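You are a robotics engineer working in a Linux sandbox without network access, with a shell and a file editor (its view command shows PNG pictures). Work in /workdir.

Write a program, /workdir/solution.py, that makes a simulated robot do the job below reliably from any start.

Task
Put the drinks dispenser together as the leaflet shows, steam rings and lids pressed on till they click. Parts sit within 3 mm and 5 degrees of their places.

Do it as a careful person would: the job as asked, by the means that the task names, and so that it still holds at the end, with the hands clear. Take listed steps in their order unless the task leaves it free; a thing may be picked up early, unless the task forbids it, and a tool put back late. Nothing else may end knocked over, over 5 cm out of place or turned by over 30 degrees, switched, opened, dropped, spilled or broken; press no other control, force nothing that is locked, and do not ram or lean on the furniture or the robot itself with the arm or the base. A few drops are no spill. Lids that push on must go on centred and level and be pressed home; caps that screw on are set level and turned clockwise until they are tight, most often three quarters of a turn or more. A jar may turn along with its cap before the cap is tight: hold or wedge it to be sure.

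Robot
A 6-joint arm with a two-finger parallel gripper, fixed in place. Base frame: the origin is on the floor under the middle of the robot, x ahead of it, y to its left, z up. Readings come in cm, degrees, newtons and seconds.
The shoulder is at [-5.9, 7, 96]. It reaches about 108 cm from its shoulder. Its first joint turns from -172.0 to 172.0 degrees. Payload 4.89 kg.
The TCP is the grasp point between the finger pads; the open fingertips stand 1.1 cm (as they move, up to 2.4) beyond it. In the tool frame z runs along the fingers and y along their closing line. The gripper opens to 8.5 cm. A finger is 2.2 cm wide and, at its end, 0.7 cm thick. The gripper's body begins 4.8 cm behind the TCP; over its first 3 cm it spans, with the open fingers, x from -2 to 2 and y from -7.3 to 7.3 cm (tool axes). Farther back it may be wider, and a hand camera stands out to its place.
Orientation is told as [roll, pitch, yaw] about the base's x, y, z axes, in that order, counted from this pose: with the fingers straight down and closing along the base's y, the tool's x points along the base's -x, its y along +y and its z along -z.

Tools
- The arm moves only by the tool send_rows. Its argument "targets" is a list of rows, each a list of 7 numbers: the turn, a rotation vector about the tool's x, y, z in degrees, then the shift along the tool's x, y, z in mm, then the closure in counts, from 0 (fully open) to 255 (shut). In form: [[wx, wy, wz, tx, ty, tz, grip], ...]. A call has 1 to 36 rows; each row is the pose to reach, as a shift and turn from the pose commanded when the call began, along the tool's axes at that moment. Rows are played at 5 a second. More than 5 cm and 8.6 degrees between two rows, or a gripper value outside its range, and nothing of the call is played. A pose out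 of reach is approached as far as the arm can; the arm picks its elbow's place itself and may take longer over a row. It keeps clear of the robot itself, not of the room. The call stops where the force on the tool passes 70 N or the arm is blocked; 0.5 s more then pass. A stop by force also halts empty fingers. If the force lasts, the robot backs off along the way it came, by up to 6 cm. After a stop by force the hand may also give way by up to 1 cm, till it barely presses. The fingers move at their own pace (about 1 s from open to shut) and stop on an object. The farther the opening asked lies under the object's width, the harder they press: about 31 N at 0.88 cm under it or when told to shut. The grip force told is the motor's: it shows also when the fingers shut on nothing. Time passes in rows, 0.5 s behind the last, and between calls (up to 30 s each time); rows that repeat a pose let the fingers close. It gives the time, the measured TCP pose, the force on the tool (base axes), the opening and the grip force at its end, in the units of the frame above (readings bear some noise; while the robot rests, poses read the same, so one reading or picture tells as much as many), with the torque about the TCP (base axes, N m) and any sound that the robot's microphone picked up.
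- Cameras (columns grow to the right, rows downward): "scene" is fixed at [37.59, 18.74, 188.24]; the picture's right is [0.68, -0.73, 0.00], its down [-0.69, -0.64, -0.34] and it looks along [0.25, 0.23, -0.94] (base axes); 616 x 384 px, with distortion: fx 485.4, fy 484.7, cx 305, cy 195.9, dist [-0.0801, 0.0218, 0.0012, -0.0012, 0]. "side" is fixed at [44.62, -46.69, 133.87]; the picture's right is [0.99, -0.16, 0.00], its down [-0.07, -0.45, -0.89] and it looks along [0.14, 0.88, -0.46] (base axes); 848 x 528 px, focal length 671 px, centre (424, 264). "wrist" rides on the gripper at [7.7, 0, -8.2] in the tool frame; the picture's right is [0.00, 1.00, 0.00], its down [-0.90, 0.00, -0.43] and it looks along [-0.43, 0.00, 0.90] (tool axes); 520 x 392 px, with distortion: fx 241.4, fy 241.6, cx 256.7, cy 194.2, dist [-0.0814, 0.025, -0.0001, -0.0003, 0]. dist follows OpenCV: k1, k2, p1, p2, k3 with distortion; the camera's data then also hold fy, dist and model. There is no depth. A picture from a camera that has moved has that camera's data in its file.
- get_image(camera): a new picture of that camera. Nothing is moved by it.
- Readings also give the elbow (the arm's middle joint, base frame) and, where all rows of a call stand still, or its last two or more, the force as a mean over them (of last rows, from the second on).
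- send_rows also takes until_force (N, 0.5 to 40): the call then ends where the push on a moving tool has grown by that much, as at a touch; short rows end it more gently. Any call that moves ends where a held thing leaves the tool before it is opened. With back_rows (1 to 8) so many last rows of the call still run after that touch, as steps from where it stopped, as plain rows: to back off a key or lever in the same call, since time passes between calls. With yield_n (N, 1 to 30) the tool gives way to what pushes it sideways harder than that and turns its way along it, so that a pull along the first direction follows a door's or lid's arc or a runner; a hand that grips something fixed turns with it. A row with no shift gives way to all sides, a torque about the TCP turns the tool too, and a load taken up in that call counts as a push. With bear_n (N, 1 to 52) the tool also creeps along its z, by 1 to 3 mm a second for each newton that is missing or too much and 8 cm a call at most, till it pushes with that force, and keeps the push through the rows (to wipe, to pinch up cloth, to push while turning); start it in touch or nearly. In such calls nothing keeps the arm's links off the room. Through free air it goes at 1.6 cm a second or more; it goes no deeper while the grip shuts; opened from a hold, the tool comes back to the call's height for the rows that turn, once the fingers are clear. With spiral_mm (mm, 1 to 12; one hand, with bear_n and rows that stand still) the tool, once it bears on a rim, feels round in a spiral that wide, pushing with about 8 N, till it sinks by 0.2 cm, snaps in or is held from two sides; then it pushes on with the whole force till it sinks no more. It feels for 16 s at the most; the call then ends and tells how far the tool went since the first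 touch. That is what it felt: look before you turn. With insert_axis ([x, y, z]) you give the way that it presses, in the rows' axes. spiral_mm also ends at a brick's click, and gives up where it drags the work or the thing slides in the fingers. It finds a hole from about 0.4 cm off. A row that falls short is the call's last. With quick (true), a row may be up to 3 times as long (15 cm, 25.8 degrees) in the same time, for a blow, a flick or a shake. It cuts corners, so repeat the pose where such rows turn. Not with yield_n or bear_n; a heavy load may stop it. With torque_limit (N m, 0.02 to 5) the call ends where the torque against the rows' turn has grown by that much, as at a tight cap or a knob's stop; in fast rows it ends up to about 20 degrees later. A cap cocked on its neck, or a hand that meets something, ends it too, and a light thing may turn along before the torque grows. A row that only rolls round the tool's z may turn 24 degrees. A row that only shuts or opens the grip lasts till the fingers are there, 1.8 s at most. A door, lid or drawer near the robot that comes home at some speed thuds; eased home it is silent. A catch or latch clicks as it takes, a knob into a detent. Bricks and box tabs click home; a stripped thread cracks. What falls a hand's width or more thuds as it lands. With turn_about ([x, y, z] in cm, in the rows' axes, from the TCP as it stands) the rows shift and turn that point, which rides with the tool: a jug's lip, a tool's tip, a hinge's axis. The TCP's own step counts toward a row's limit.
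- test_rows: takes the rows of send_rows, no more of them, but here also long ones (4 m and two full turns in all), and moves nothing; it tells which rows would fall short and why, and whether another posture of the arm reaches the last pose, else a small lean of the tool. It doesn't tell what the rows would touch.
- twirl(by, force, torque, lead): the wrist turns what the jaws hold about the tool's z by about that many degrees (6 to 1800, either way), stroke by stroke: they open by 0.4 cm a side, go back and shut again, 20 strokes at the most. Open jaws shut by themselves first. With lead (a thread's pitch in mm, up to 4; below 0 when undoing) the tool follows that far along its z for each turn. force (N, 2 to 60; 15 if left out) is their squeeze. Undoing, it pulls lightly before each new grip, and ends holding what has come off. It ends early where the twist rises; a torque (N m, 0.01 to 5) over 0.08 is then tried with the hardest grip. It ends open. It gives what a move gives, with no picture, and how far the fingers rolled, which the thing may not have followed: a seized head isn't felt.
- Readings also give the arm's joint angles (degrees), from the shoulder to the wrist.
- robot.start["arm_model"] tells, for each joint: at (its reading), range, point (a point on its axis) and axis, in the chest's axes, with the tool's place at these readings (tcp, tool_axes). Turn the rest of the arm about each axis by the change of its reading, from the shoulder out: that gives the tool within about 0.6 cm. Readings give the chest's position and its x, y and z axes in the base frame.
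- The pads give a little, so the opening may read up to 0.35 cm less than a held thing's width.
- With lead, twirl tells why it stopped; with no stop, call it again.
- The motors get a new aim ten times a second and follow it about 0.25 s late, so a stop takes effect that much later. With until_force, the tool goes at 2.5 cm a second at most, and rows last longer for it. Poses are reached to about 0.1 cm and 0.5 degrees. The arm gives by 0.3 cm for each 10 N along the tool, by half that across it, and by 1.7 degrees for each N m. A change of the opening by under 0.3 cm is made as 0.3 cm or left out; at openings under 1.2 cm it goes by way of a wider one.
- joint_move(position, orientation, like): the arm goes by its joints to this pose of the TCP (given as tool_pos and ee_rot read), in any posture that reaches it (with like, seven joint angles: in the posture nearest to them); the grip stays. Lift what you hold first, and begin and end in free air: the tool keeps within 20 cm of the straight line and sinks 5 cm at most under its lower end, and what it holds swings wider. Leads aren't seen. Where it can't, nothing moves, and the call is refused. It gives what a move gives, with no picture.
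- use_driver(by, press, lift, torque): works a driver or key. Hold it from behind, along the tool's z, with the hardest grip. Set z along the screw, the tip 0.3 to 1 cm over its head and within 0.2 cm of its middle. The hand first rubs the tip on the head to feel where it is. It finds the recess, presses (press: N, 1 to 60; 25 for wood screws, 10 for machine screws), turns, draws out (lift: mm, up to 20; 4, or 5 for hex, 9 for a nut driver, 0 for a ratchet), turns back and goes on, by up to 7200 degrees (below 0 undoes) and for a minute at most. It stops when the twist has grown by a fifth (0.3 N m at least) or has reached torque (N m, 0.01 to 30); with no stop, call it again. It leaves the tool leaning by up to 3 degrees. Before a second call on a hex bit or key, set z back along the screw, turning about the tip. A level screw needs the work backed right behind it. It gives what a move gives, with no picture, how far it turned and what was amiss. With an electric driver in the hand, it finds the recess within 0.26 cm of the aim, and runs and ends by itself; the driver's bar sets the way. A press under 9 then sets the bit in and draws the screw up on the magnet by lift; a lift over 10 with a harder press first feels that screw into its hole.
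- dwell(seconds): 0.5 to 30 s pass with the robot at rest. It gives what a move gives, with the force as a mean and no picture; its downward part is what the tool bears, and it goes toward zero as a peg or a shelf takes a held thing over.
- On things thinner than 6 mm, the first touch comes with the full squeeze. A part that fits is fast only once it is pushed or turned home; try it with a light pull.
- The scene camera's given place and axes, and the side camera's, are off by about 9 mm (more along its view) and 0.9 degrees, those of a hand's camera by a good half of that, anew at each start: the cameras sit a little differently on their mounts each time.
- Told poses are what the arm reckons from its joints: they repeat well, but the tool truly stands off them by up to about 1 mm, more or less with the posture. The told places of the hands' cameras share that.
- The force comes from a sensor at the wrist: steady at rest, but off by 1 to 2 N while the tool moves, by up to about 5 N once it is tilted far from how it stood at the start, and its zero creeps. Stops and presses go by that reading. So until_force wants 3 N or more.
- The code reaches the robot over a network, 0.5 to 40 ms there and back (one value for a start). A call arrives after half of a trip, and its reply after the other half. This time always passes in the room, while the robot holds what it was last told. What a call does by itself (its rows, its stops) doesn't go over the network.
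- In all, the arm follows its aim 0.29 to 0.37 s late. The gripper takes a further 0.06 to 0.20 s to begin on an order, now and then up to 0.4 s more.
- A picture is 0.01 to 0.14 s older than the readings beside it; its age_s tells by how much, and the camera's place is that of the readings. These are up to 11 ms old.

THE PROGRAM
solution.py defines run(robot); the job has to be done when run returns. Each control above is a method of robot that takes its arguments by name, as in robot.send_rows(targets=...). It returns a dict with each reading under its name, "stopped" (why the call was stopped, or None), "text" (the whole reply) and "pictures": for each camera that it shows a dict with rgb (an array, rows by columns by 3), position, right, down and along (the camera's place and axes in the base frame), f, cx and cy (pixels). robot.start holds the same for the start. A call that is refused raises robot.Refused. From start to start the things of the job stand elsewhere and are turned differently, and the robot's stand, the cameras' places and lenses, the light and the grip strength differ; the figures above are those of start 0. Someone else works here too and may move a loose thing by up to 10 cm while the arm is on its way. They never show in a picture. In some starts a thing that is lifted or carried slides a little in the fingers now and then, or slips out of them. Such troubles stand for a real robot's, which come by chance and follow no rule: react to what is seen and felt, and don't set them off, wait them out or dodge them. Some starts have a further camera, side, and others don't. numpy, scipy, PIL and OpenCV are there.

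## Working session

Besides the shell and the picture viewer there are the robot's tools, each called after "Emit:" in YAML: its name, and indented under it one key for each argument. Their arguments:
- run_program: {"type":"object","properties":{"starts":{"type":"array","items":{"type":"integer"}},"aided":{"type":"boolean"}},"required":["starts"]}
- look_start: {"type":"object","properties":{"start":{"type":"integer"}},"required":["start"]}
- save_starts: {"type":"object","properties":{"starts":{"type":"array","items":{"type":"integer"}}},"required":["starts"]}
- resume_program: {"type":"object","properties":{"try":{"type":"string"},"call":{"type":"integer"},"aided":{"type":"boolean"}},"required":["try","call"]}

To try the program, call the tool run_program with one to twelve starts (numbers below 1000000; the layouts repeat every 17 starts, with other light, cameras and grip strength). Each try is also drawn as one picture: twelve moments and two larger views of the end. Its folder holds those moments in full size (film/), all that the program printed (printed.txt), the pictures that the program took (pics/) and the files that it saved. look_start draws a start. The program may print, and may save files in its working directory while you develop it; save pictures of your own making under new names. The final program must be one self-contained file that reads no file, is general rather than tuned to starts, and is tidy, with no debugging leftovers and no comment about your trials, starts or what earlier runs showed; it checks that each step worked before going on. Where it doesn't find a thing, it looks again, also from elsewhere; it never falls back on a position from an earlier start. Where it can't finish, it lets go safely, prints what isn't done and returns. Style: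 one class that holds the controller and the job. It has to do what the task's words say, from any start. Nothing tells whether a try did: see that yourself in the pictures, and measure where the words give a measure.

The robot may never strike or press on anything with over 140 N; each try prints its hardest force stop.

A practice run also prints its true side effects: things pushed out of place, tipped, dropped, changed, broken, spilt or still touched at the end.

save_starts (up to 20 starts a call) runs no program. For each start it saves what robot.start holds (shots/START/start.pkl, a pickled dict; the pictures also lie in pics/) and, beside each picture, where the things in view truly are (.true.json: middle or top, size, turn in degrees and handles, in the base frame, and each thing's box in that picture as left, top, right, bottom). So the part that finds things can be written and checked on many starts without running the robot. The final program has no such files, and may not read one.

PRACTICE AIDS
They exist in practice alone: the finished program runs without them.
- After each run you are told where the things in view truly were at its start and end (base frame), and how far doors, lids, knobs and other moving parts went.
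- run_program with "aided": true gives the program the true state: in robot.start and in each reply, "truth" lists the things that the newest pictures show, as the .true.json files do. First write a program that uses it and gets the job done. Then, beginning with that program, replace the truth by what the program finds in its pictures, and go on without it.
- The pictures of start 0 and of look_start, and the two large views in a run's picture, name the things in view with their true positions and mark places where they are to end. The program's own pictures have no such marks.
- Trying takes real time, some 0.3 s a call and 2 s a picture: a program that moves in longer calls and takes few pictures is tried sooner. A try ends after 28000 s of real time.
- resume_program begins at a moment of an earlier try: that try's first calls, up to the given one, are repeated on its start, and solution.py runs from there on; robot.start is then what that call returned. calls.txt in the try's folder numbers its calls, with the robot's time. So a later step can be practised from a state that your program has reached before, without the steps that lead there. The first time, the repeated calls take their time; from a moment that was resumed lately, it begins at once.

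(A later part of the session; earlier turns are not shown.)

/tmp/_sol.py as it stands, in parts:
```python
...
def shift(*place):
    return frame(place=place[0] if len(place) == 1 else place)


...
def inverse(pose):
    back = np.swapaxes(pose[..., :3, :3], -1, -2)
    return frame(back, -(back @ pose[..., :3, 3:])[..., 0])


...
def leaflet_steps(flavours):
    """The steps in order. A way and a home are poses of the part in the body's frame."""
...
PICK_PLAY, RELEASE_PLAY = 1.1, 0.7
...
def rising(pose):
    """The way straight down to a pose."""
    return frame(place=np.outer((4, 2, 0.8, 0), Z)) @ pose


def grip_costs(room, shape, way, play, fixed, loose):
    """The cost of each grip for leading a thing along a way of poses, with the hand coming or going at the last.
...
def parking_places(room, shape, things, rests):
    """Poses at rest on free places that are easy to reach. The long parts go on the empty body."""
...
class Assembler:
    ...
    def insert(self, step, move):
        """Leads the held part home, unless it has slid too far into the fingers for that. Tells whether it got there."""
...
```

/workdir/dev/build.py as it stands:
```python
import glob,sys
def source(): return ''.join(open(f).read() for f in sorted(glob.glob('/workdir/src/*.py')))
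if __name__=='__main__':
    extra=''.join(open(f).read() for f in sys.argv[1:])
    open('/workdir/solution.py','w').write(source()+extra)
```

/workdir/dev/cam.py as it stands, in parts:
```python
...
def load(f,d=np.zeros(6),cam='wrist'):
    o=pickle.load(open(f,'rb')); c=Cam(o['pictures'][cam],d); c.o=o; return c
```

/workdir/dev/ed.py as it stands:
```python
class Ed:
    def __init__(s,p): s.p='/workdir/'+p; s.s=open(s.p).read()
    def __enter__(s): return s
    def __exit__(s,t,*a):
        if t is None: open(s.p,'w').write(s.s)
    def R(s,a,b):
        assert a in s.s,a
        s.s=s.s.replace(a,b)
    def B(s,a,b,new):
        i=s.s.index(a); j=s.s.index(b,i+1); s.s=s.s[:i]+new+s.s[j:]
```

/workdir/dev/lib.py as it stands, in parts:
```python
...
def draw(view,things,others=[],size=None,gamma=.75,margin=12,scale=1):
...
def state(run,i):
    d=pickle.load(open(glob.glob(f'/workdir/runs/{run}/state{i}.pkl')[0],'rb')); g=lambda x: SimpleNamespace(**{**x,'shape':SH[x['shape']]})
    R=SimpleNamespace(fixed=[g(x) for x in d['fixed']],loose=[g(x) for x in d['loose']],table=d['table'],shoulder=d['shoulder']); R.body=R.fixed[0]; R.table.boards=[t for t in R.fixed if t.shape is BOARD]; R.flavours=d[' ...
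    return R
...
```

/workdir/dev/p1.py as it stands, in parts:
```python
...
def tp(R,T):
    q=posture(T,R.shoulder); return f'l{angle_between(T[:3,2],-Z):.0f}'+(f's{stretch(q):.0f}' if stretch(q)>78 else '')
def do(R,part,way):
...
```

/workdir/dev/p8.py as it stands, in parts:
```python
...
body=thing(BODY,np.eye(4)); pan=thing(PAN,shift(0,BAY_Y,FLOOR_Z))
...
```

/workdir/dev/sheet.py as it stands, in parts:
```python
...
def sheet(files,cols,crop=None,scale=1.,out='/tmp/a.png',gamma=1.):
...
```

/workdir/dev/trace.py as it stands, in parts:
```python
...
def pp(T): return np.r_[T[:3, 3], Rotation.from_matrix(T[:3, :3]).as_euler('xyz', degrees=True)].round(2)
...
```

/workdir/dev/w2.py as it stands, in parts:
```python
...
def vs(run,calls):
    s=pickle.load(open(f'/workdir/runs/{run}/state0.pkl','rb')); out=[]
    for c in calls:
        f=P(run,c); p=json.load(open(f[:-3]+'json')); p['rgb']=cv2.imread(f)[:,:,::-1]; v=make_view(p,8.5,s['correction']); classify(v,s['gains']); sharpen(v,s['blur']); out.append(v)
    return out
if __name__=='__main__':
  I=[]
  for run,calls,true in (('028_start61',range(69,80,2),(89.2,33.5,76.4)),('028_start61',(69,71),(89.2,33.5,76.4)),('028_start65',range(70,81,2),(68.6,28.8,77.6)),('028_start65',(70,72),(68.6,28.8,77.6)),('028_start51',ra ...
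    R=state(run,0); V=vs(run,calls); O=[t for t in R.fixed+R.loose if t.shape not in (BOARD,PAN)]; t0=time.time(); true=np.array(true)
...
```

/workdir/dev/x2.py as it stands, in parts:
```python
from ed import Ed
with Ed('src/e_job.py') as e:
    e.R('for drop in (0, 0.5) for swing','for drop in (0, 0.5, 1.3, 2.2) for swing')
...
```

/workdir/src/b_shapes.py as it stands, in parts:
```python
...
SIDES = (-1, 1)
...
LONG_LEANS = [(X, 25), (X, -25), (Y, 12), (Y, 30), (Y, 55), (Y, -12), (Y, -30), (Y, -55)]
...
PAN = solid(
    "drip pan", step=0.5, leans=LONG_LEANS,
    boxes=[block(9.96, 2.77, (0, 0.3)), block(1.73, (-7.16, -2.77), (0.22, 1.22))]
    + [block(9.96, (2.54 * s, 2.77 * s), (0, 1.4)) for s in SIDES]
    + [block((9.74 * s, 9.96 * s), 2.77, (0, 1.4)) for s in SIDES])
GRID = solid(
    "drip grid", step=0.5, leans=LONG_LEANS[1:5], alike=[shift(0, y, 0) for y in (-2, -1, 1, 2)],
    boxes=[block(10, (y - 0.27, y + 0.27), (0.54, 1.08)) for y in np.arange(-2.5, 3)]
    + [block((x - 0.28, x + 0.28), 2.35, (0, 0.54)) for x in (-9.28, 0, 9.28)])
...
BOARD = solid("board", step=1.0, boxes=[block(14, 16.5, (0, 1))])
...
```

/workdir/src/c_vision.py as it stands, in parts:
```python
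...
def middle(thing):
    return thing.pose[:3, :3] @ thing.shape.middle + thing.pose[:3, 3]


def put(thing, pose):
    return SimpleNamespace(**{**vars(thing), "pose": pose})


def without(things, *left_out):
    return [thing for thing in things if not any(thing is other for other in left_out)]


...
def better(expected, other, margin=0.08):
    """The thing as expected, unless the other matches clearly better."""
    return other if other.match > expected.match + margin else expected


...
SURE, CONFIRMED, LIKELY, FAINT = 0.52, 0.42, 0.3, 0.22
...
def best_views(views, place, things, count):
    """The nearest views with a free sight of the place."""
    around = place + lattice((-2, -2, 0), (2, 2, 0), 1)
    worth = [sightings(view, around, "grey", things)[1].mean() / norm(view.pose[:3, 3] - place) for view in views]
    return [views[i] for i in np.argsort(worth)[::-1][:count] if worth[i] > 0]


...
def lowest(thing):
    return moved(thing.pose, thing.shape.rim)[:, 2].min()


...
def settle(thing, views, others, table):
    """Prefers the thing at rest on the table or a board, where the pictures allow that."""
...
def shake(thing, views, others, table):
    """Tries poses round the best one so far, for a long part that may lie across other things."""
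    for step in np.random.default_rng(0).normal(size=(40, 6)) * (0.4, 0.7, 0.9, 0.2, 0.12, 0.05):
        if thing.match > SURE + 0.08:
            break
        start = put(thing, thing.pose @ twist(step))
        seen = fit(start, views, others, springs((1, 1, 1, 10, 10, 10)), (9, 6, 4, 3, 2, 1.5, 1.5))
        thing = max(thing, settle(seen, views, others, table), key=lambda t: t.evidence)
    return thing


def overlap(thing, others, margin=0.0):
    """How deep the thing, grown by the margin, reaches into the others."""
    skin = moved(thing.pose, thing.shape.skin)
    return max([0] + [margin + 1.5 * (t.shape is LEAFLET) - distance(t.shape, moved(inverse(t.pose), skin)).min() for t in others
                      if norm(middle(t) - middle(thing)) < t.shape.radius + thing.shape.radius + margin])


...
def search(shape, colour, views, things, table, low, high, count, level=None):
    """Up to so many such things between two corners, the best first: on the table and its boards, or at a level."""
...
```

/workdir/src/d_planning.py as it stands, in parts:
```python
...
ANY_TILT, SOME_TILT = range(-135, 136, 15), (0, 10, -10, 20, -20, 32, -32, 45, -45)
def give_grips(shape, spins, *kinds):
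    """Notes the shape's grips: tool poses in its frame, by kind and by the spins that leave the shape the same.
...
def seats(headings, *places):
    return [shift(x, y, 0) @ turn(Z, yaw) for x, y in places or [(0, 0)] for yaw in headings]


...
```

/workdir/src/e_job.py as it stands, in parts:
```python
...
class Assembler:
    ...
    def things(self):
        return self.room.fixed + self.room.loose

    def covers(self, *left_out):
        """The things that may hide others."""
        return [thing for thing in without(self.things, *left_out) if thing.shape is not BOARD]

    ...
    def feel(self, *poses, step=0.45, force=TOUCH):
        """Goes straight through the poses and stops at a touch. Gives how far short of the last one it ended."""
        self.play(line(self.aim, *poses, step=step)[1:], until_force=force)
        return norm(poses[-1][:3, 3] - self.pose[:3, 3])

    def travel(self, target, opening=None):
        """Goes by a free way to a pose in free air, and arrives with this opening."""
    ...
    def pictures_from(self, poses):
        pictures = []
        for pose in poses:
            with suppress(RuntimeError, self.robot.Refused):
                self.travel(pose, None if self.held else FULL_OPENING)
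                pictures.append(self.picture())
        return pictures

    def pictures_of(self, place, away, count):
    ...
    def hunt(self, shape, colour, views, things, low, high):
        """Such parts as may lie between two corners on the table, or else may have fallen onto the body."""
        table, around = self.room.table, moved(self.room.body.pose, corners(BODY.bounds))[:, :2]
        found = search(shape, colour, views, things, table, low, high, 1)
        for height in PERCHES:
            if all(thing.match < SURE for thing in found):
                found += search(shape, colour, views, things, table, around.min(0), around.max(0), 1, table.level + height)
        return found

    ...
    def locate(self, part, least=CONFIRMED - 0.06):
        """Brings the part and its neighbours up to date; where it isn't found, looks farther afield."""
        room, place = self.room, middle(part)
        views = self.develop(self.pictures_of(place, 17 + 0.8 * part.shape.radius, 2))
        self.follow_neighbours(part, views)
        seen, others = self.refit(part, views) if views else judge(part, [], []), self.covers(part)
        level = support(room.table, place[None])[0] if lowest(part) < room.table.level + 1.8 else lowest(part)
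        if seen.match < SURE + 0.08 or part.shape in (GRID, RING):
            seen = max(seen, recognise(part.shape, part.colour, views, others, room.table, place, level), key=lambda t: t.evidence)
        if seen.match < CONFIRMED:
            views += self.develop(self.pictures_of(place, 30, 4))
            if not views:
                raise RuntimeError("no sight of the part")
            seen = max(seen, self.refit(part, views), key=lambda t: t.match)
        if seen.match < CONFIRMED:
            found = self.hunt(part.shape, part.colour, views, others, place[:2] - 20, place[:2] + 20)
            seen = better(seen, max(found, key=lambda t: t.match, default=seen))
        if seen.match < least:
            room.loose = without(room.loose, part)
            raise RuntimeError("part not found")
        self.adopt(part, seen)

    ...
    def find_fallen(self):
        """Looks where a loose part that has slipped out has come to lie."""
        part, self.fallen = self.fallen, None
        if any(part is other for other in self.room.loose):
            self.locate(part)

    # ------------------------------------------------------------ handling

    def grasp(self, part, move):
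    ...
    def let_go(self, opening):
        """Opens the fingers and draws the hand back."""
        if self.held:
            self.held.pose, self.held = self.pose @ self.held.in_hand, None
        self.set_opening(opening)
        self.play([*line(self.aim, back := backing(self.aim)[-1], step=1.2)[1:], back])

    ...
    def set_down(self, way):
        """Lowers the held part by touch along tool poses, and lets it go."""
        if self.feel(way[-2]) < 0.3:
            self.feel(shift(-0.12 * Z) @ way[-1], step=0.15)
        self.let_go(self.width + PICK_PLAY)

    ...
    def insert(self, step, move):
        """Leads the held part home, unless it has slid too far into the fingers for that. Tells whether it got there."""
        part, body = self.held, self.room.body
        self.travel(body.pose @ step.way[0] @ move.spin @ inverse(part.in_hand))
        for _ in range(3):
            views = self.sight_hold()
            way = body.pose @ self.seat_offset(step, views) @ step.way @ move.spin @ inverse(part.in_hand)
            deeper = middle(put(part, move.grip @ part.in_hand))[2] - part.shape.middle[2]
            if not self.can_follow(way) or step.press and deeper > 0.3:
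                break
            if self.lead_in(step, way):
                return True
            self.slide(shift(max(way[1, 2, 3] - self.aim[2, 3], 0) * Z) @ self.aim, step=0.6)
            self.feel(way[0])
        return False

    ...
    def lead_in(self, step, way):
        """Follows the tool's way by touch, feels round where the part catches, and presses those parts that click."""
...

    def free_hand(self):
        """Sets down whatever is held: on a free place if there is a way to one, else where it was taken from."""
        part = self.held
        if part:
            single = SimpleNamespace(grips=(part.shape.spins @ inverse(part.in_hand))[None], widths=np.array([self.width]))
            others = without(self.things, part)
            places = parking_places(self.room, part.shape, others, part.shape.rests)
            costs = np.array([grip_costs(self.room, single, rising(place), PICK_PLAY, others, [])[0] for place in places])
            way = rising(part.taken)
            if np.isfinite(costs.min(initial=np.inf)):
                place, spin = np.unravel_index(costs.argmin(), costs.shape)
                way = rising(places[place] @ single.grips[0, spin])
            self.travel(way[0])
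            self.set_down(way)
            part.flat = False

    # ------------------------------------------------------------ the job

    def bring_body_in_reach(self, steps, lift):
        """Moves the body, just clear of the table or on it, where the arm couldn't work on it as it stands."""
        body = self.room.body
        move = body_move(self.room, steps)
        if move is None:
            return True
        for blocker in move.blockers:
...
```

```bash
cd /workdir/dev && cat > /tmp/e1.py <<'EOF'
from ed import Ed
with Ed('src/e_job.py') as e:
    e.R('''                found += search(shape, colour, views, things, table, around.min(0), around.max(0), 1, table.level + height)
''','''                perched = search(shape, colour, views, things, table, around.min(0), around.max(0), 1, table.level + height)
                found += [thing for thing in perched if thing.match > CONFIRMED or shape in (PAN, GRID)]
''')
    e.R('''            seen = better(seen, max(found, key=lambda t: t.match, default=seen))
        if seen.match < least:
''','''            seen = better(seen, max(found, key=lambda t: t.match, default=seen))
        if part.shape in (PAN, GRID) and FAINT < seen.match < SURE + 0.08:
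            seen = shake(seen, views, others, room.table)
        if seen.match < least:
''')
    e.R('''        if any(part is other for other in self.room.loose):
            self.locate(part)
''','''        if any(part is other for other in self.room.loose):
            while lowest(part) > self.room.table.level + 1 and not overlap(part, self.covers(part)):
                part.pose = shift(-0.3 * Z) @ part.pose
            self.locate(part)
''')
    e.R('''            if self.lead_in(step, way):
''','''            if self.lead_in(step, way) or step.press and self.clicked:
''')
    e.B('''    def free_hand(self):''','''    # ------------------------------------------------------------ the job''','''    def set_aside(self, part):
        """Sets the held part down as it sits in the fingers: on a free place if there is one, else where it was taken."""
        single = SimpleNamespace(grips=(part.shape.spins @ inverse(part.in_hand))[None], widths=np.array([self.width]))
        others = without(self.things, part)
        places = parking_places(self.room, part.shape, others, part.shape.rests)
        costs = np.array([grip_costs(self.room, single, rising(place), PICK_PLAY, others, [])[0] for place in places])
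        way = rising(part.taken)
        if np.isfinite(costs.min(initial=np.inf)):
            place, spin = np.unravel_index(costs.argmin(), costs.shape)
            way = rising(places[place] @ single.grips[0, spin])
        self.travel(way[0])
        self.set_down(way)

    def free_hand(self):
        """Sets aside whatever is held. If it has clicked on or can't be taken anywhere, lets it go where it comes to rest."""
        part = self.held
        if part and not self.clicked:
            with suppress(RuntimeError, self.robot.Refused):
                self.set_aside(part)
        if self.held:
            self.feel(shift((self.room.table.level - self.aim[2, 3]) * Z) @ self.aim)
            self.let_go(self.width + RELEASE_PLAY)
        if part:
            part.flat = False

''')
    e.R('''        with suppress(RuntimeError, self.robot.Refused):
            if self.held:
                self.feel(shift((self.room.table.level - self.aim[2, 3]) * Z) @ self.aim)
                self.let_go(self.width + PICK_PLAY)
            q = posture''','''        with suppress(RuntimeError, self.robot.Refused):
            q = posture''')
with Ed('src/c_vision.py') as e:
    e.R('''    """Tries poses round the best one so far, for a long part that may lie across other things."""
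''','''    """Tries poses round the best one so far, for a long part that may lie across other things."""
    views = best_views(views, middle(thing), others, 6)
    thing = settle(put(thing, thing.pose), views, others, table)
''')
EOF
python /tmp/e1.py && cat ed.py && cat > w3.py <<'EOF'
from w2 import *
src=open('p1.py').read(); exec(src[src.index('def tp('):src.index("if __name__")])
out=[]
for run,calls,true in (('028_start61',range(69,80,2),(89.2,33.5,76.4)),('028_start65',range(70,81,2),(68.6,28.8,77.6)),('028_start51',range(70,94,2),(77.1,30.5,81.7))):
    R=state(run,0); V=vs(run,calls); O=[t for t in R.fixed+R.loose if t.shape not in (BOARD,PAN)]; t0=time.time(); true=np.array(true)
    a=search(PAN,'grey',V,O,R.table,true[:2]-20,true[:2]+20,1)[0]; b=shake(a,V,O,R.table)
    print(run,b.match,middle(b)-true,pp(b.pose),time.time()-t0); out.append((run,b.pose))
pickle.dump(out,open('/tmp/pans.pkl','wb'))
EOF
python w3.py
```

```text
Traceback (most recent call last):
  File "/tmp/e1.py", line 1, in <module>
    from ed import Ed
ModuleNotFoundError: No module named 'ed'
python3.13: can't open file '/workdir/dev/w3.py': [Errno 2] No such file or directory
```

```bash
cd /workdir/dev && PYTHONPATH=. python /tmp/e1.py && cat > w3.py <<'EOF'
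from w2 import *
out=[]
for run,calls,true in (('028_start61',range(69,80,2),(89.2,33.5,76.4)),('028_start65',range(70,81,2),(68.6,28.8,77.6)),('028_start51',range(70,94,2),(77.1,30.5,81.7))):
    R=state(run,0); V=vs(run,calls); O=[t for t in R.fixed+R.loose if t.shape not in (BOARD,PAN)]; t0=time.time(); true=np.array(true)
    a=search(PAN,'grey',V,O,R.table,true[:2]-20,true[:2]+20,1)[0]; b=shake(a,V,O,R.table)
    print(run,b.match,middle(b)-true,pp(b.pose),time.time()-t0); out.append((run,b.pose))
pickle.dump(out,open('/tmp/pans.pkl','wb'))
EOF
python w3.py
```

```text
028_start61 0.5994365069246951 [-0.12  0.12 -0.05] [ 90.97  34.71  75.6   -1.27  -3.85 -58.87] 7.344686269760132
028_start65 0.6056480329783291 [0.08 0.01 0.05] [ 70.03  30.15  76.35 -16.74   0.14 -45.31] 1.8428504467010498
028_start51 0.6264839163153773 [ 0.05 -0.04 -0.13] [ 78.28  32.36  80.94  -0.67  30.01 -40.04] 1.8533015251159668
```

```bash
cd /workdir/dev && cat > w4.py <<'EOF'
from lib import *
src=open('p1.py').read(); exec(src[src.index('def tp('):src.index("if __name__")])
for run,pose in pickle.load(open('/tmp/pans.pkl','rb')):
    R=state(run,0); part=next(t for t in R.loose if t.shape is PAN); part.pose=pose; S=leaflet_steps(R.flavours)
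    c=grip_costs(R,PAN,rising(pose),PICK_PLAY,R.fixed,without(R.loose,part))
    print(run,np.isfinite(c).sum(),c.min(),do(R,part,R.body.pose@S[0].way))
EOF
python w4.py; python - <<'EOF'
import sys; sys.path.insert(0,'/workdir/dev')
from w2 import *
I=[]
for (run,pose),calls in zip(pickle.load(open('/tmp/pans.pkl','rb')),(range(69,80,2),range(70,81,2),range(70,94,2))):
    V=vs(run,calls); t=thing(PAN,pose); W=best_views(V,middle(t),[],3); I+=[draw(v,[t],size=400,margin=120) for v in W]
sheet(I,3)
EOF
```

```text
028_start61 6 2.773010001175762 4
028_start65 30 0.31348183322249557 1
028_start51 24 0.8509634817711826 2
```

View /tmp/a.png

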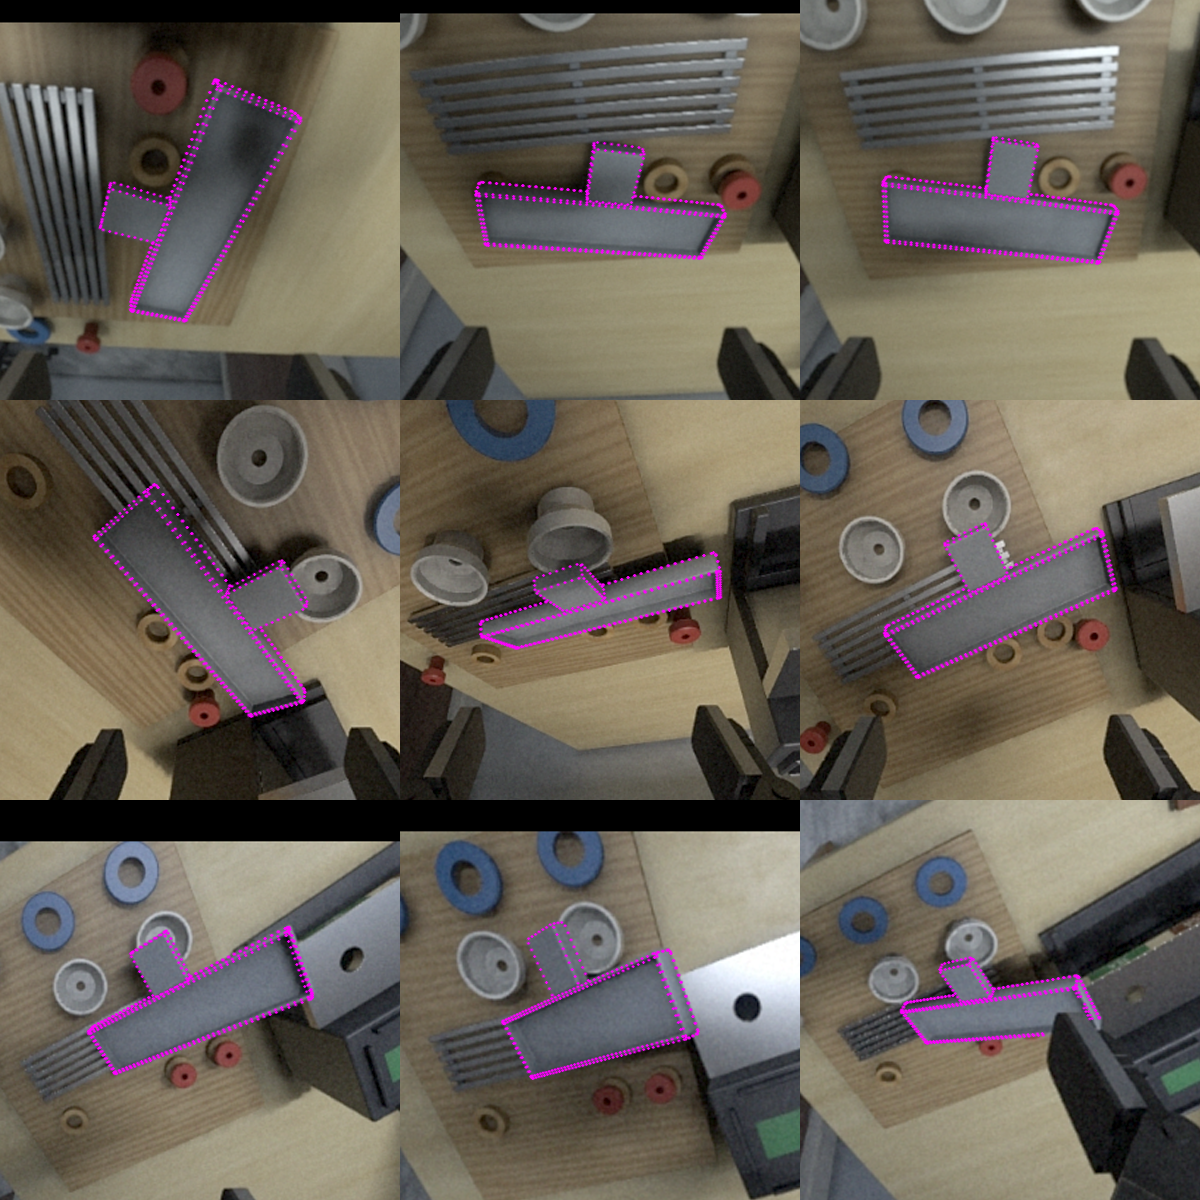

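```bash
cd /workdir/dev && cat > /tmp/e2.py <<'EOF'
from ed import Ed
with Ed('src/b_shapes.py') as e:
    e.R('''LONG_LEANS = [(X, 25), (X, -25), (Y, 12), (Y, 30), (Y, 55), (Y, -12), (Y, -30), (Y, -55)]
''','''LONG_LEANS = [(X, 25), (Y, 12), (Y, 30), (Y, 55), (Y, 75)]
''')
    e.R('''"drip pan", step=0.5, leans=LONG_LEANS,''','''"drip pan", step=0.5, leans=[(axis, a * s) for axis, a in LONG_LEANS for s in SIDES],''')
    e.R('''leans=LONG_LEANS[1:5], alike''','''leans=LONG_LEANS, alike''')
with Ed('src/d_planning.py') as e:
    e.R('''give_grips(PAN, 1, (3.5, seats((90, 270), (0, -5.9), (0, -5.0)), (0.2,), SOME_TILT, 0))
''','''give_grips(PAN, 1, (3.5, seats((90, 270), (0, -5.9), (0, -5.0)), (0.2,), SOME_TILT, 0),
           (5.6, seats((0, 180), (4, 0), (-4, 0), (7, 0), (-7, 0)), (0.2,), range(-60, 61, 20), 3))
''')
EOF
PYTHONPATH=. python /tmp/e2.py && python w4.py && python q5.py 027_start34 027_start35 027_start37 027_start38 027_start39 027_start40 027_start43 027_start49 2>&1 | cut -c1-330
```

```text
028_start61 12 2.773010001175762 4
028_start65 47 0.31348183322249557 1
028_start51 50 0.0817585276647223 2
027_start34 16s work4 gri:16(l0>l0)P72;6(l52>l52)push1 p0w3.8 p0w3.8 p0w3.8 sti:18(l33>l60)P75;1 p0w3.4 p0w3.4 p0w3.4
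027_start35 20s work4 gri:16(l0>l0)P73;6(l52>l52)push1 noz:13(l14s78>l14)P81;5 p0w3.8 p0w3.8 p0w3.8 p0w3.4 p0w3.4 p0w3.4
027_start37 17s work4 pan:[stir0P76;]2 gri:16(l0>l0)P59;7(l52>l52)push1 p0w3.8 p0w3.8 p0w3.8 p0w3.4 p0w3.4 p0w3.4
027_start38 29s work4 gri:17(l0>l0)P70;7(l52>l52)push1 noz:18(l45s80>l44)P79;5 noz:7(l21>l60) p0w3.8 p0w3.8 p0w3.8 can:5 sti:15(l10>l15)P79;6 p1w5.4 p0w3.4 p0w3.4
027_start39 19s work4 gri:16(l0>l0)P67;6(l52>l52)push1 noz:7(l16s79>l60) p0w3.8 p0w3.8 p0w3.8 p0w3.4 p0w3.4 p0w3.4
027_start40 24s work5 pan:[cani0P75;]2 gri:17(l0>l0)P67;8(l52>l52)push1 noz:19(l60>l44)P73;5 p0w3.8 p0w3.8 p0w3.8 p0w3.4 p0w3.4 p0w3.4
027_start43 24s work5 pan:[cani1P81;][stir0P78;]3 gri:17(l0>l0)P66;8(l52>l52)push1 noz:15(l14>l14)P76;5 p0w3.8 p0w3.8 p0w3.8 p0w5.4 p0w3.4 p0w3.4
027_start49 18s work4 pan:6(l45>l45) gri:[lid0P77;]17(l0>l0)P71;7(l52>l52)push1 p0w3.8 p0w3.8 p0w3.8 p1w5.4 p0w3.4 p0w3.4
```

```bash
cd /workdir && python dev/build.py dev/trace.py
```

```text
(no output)
```

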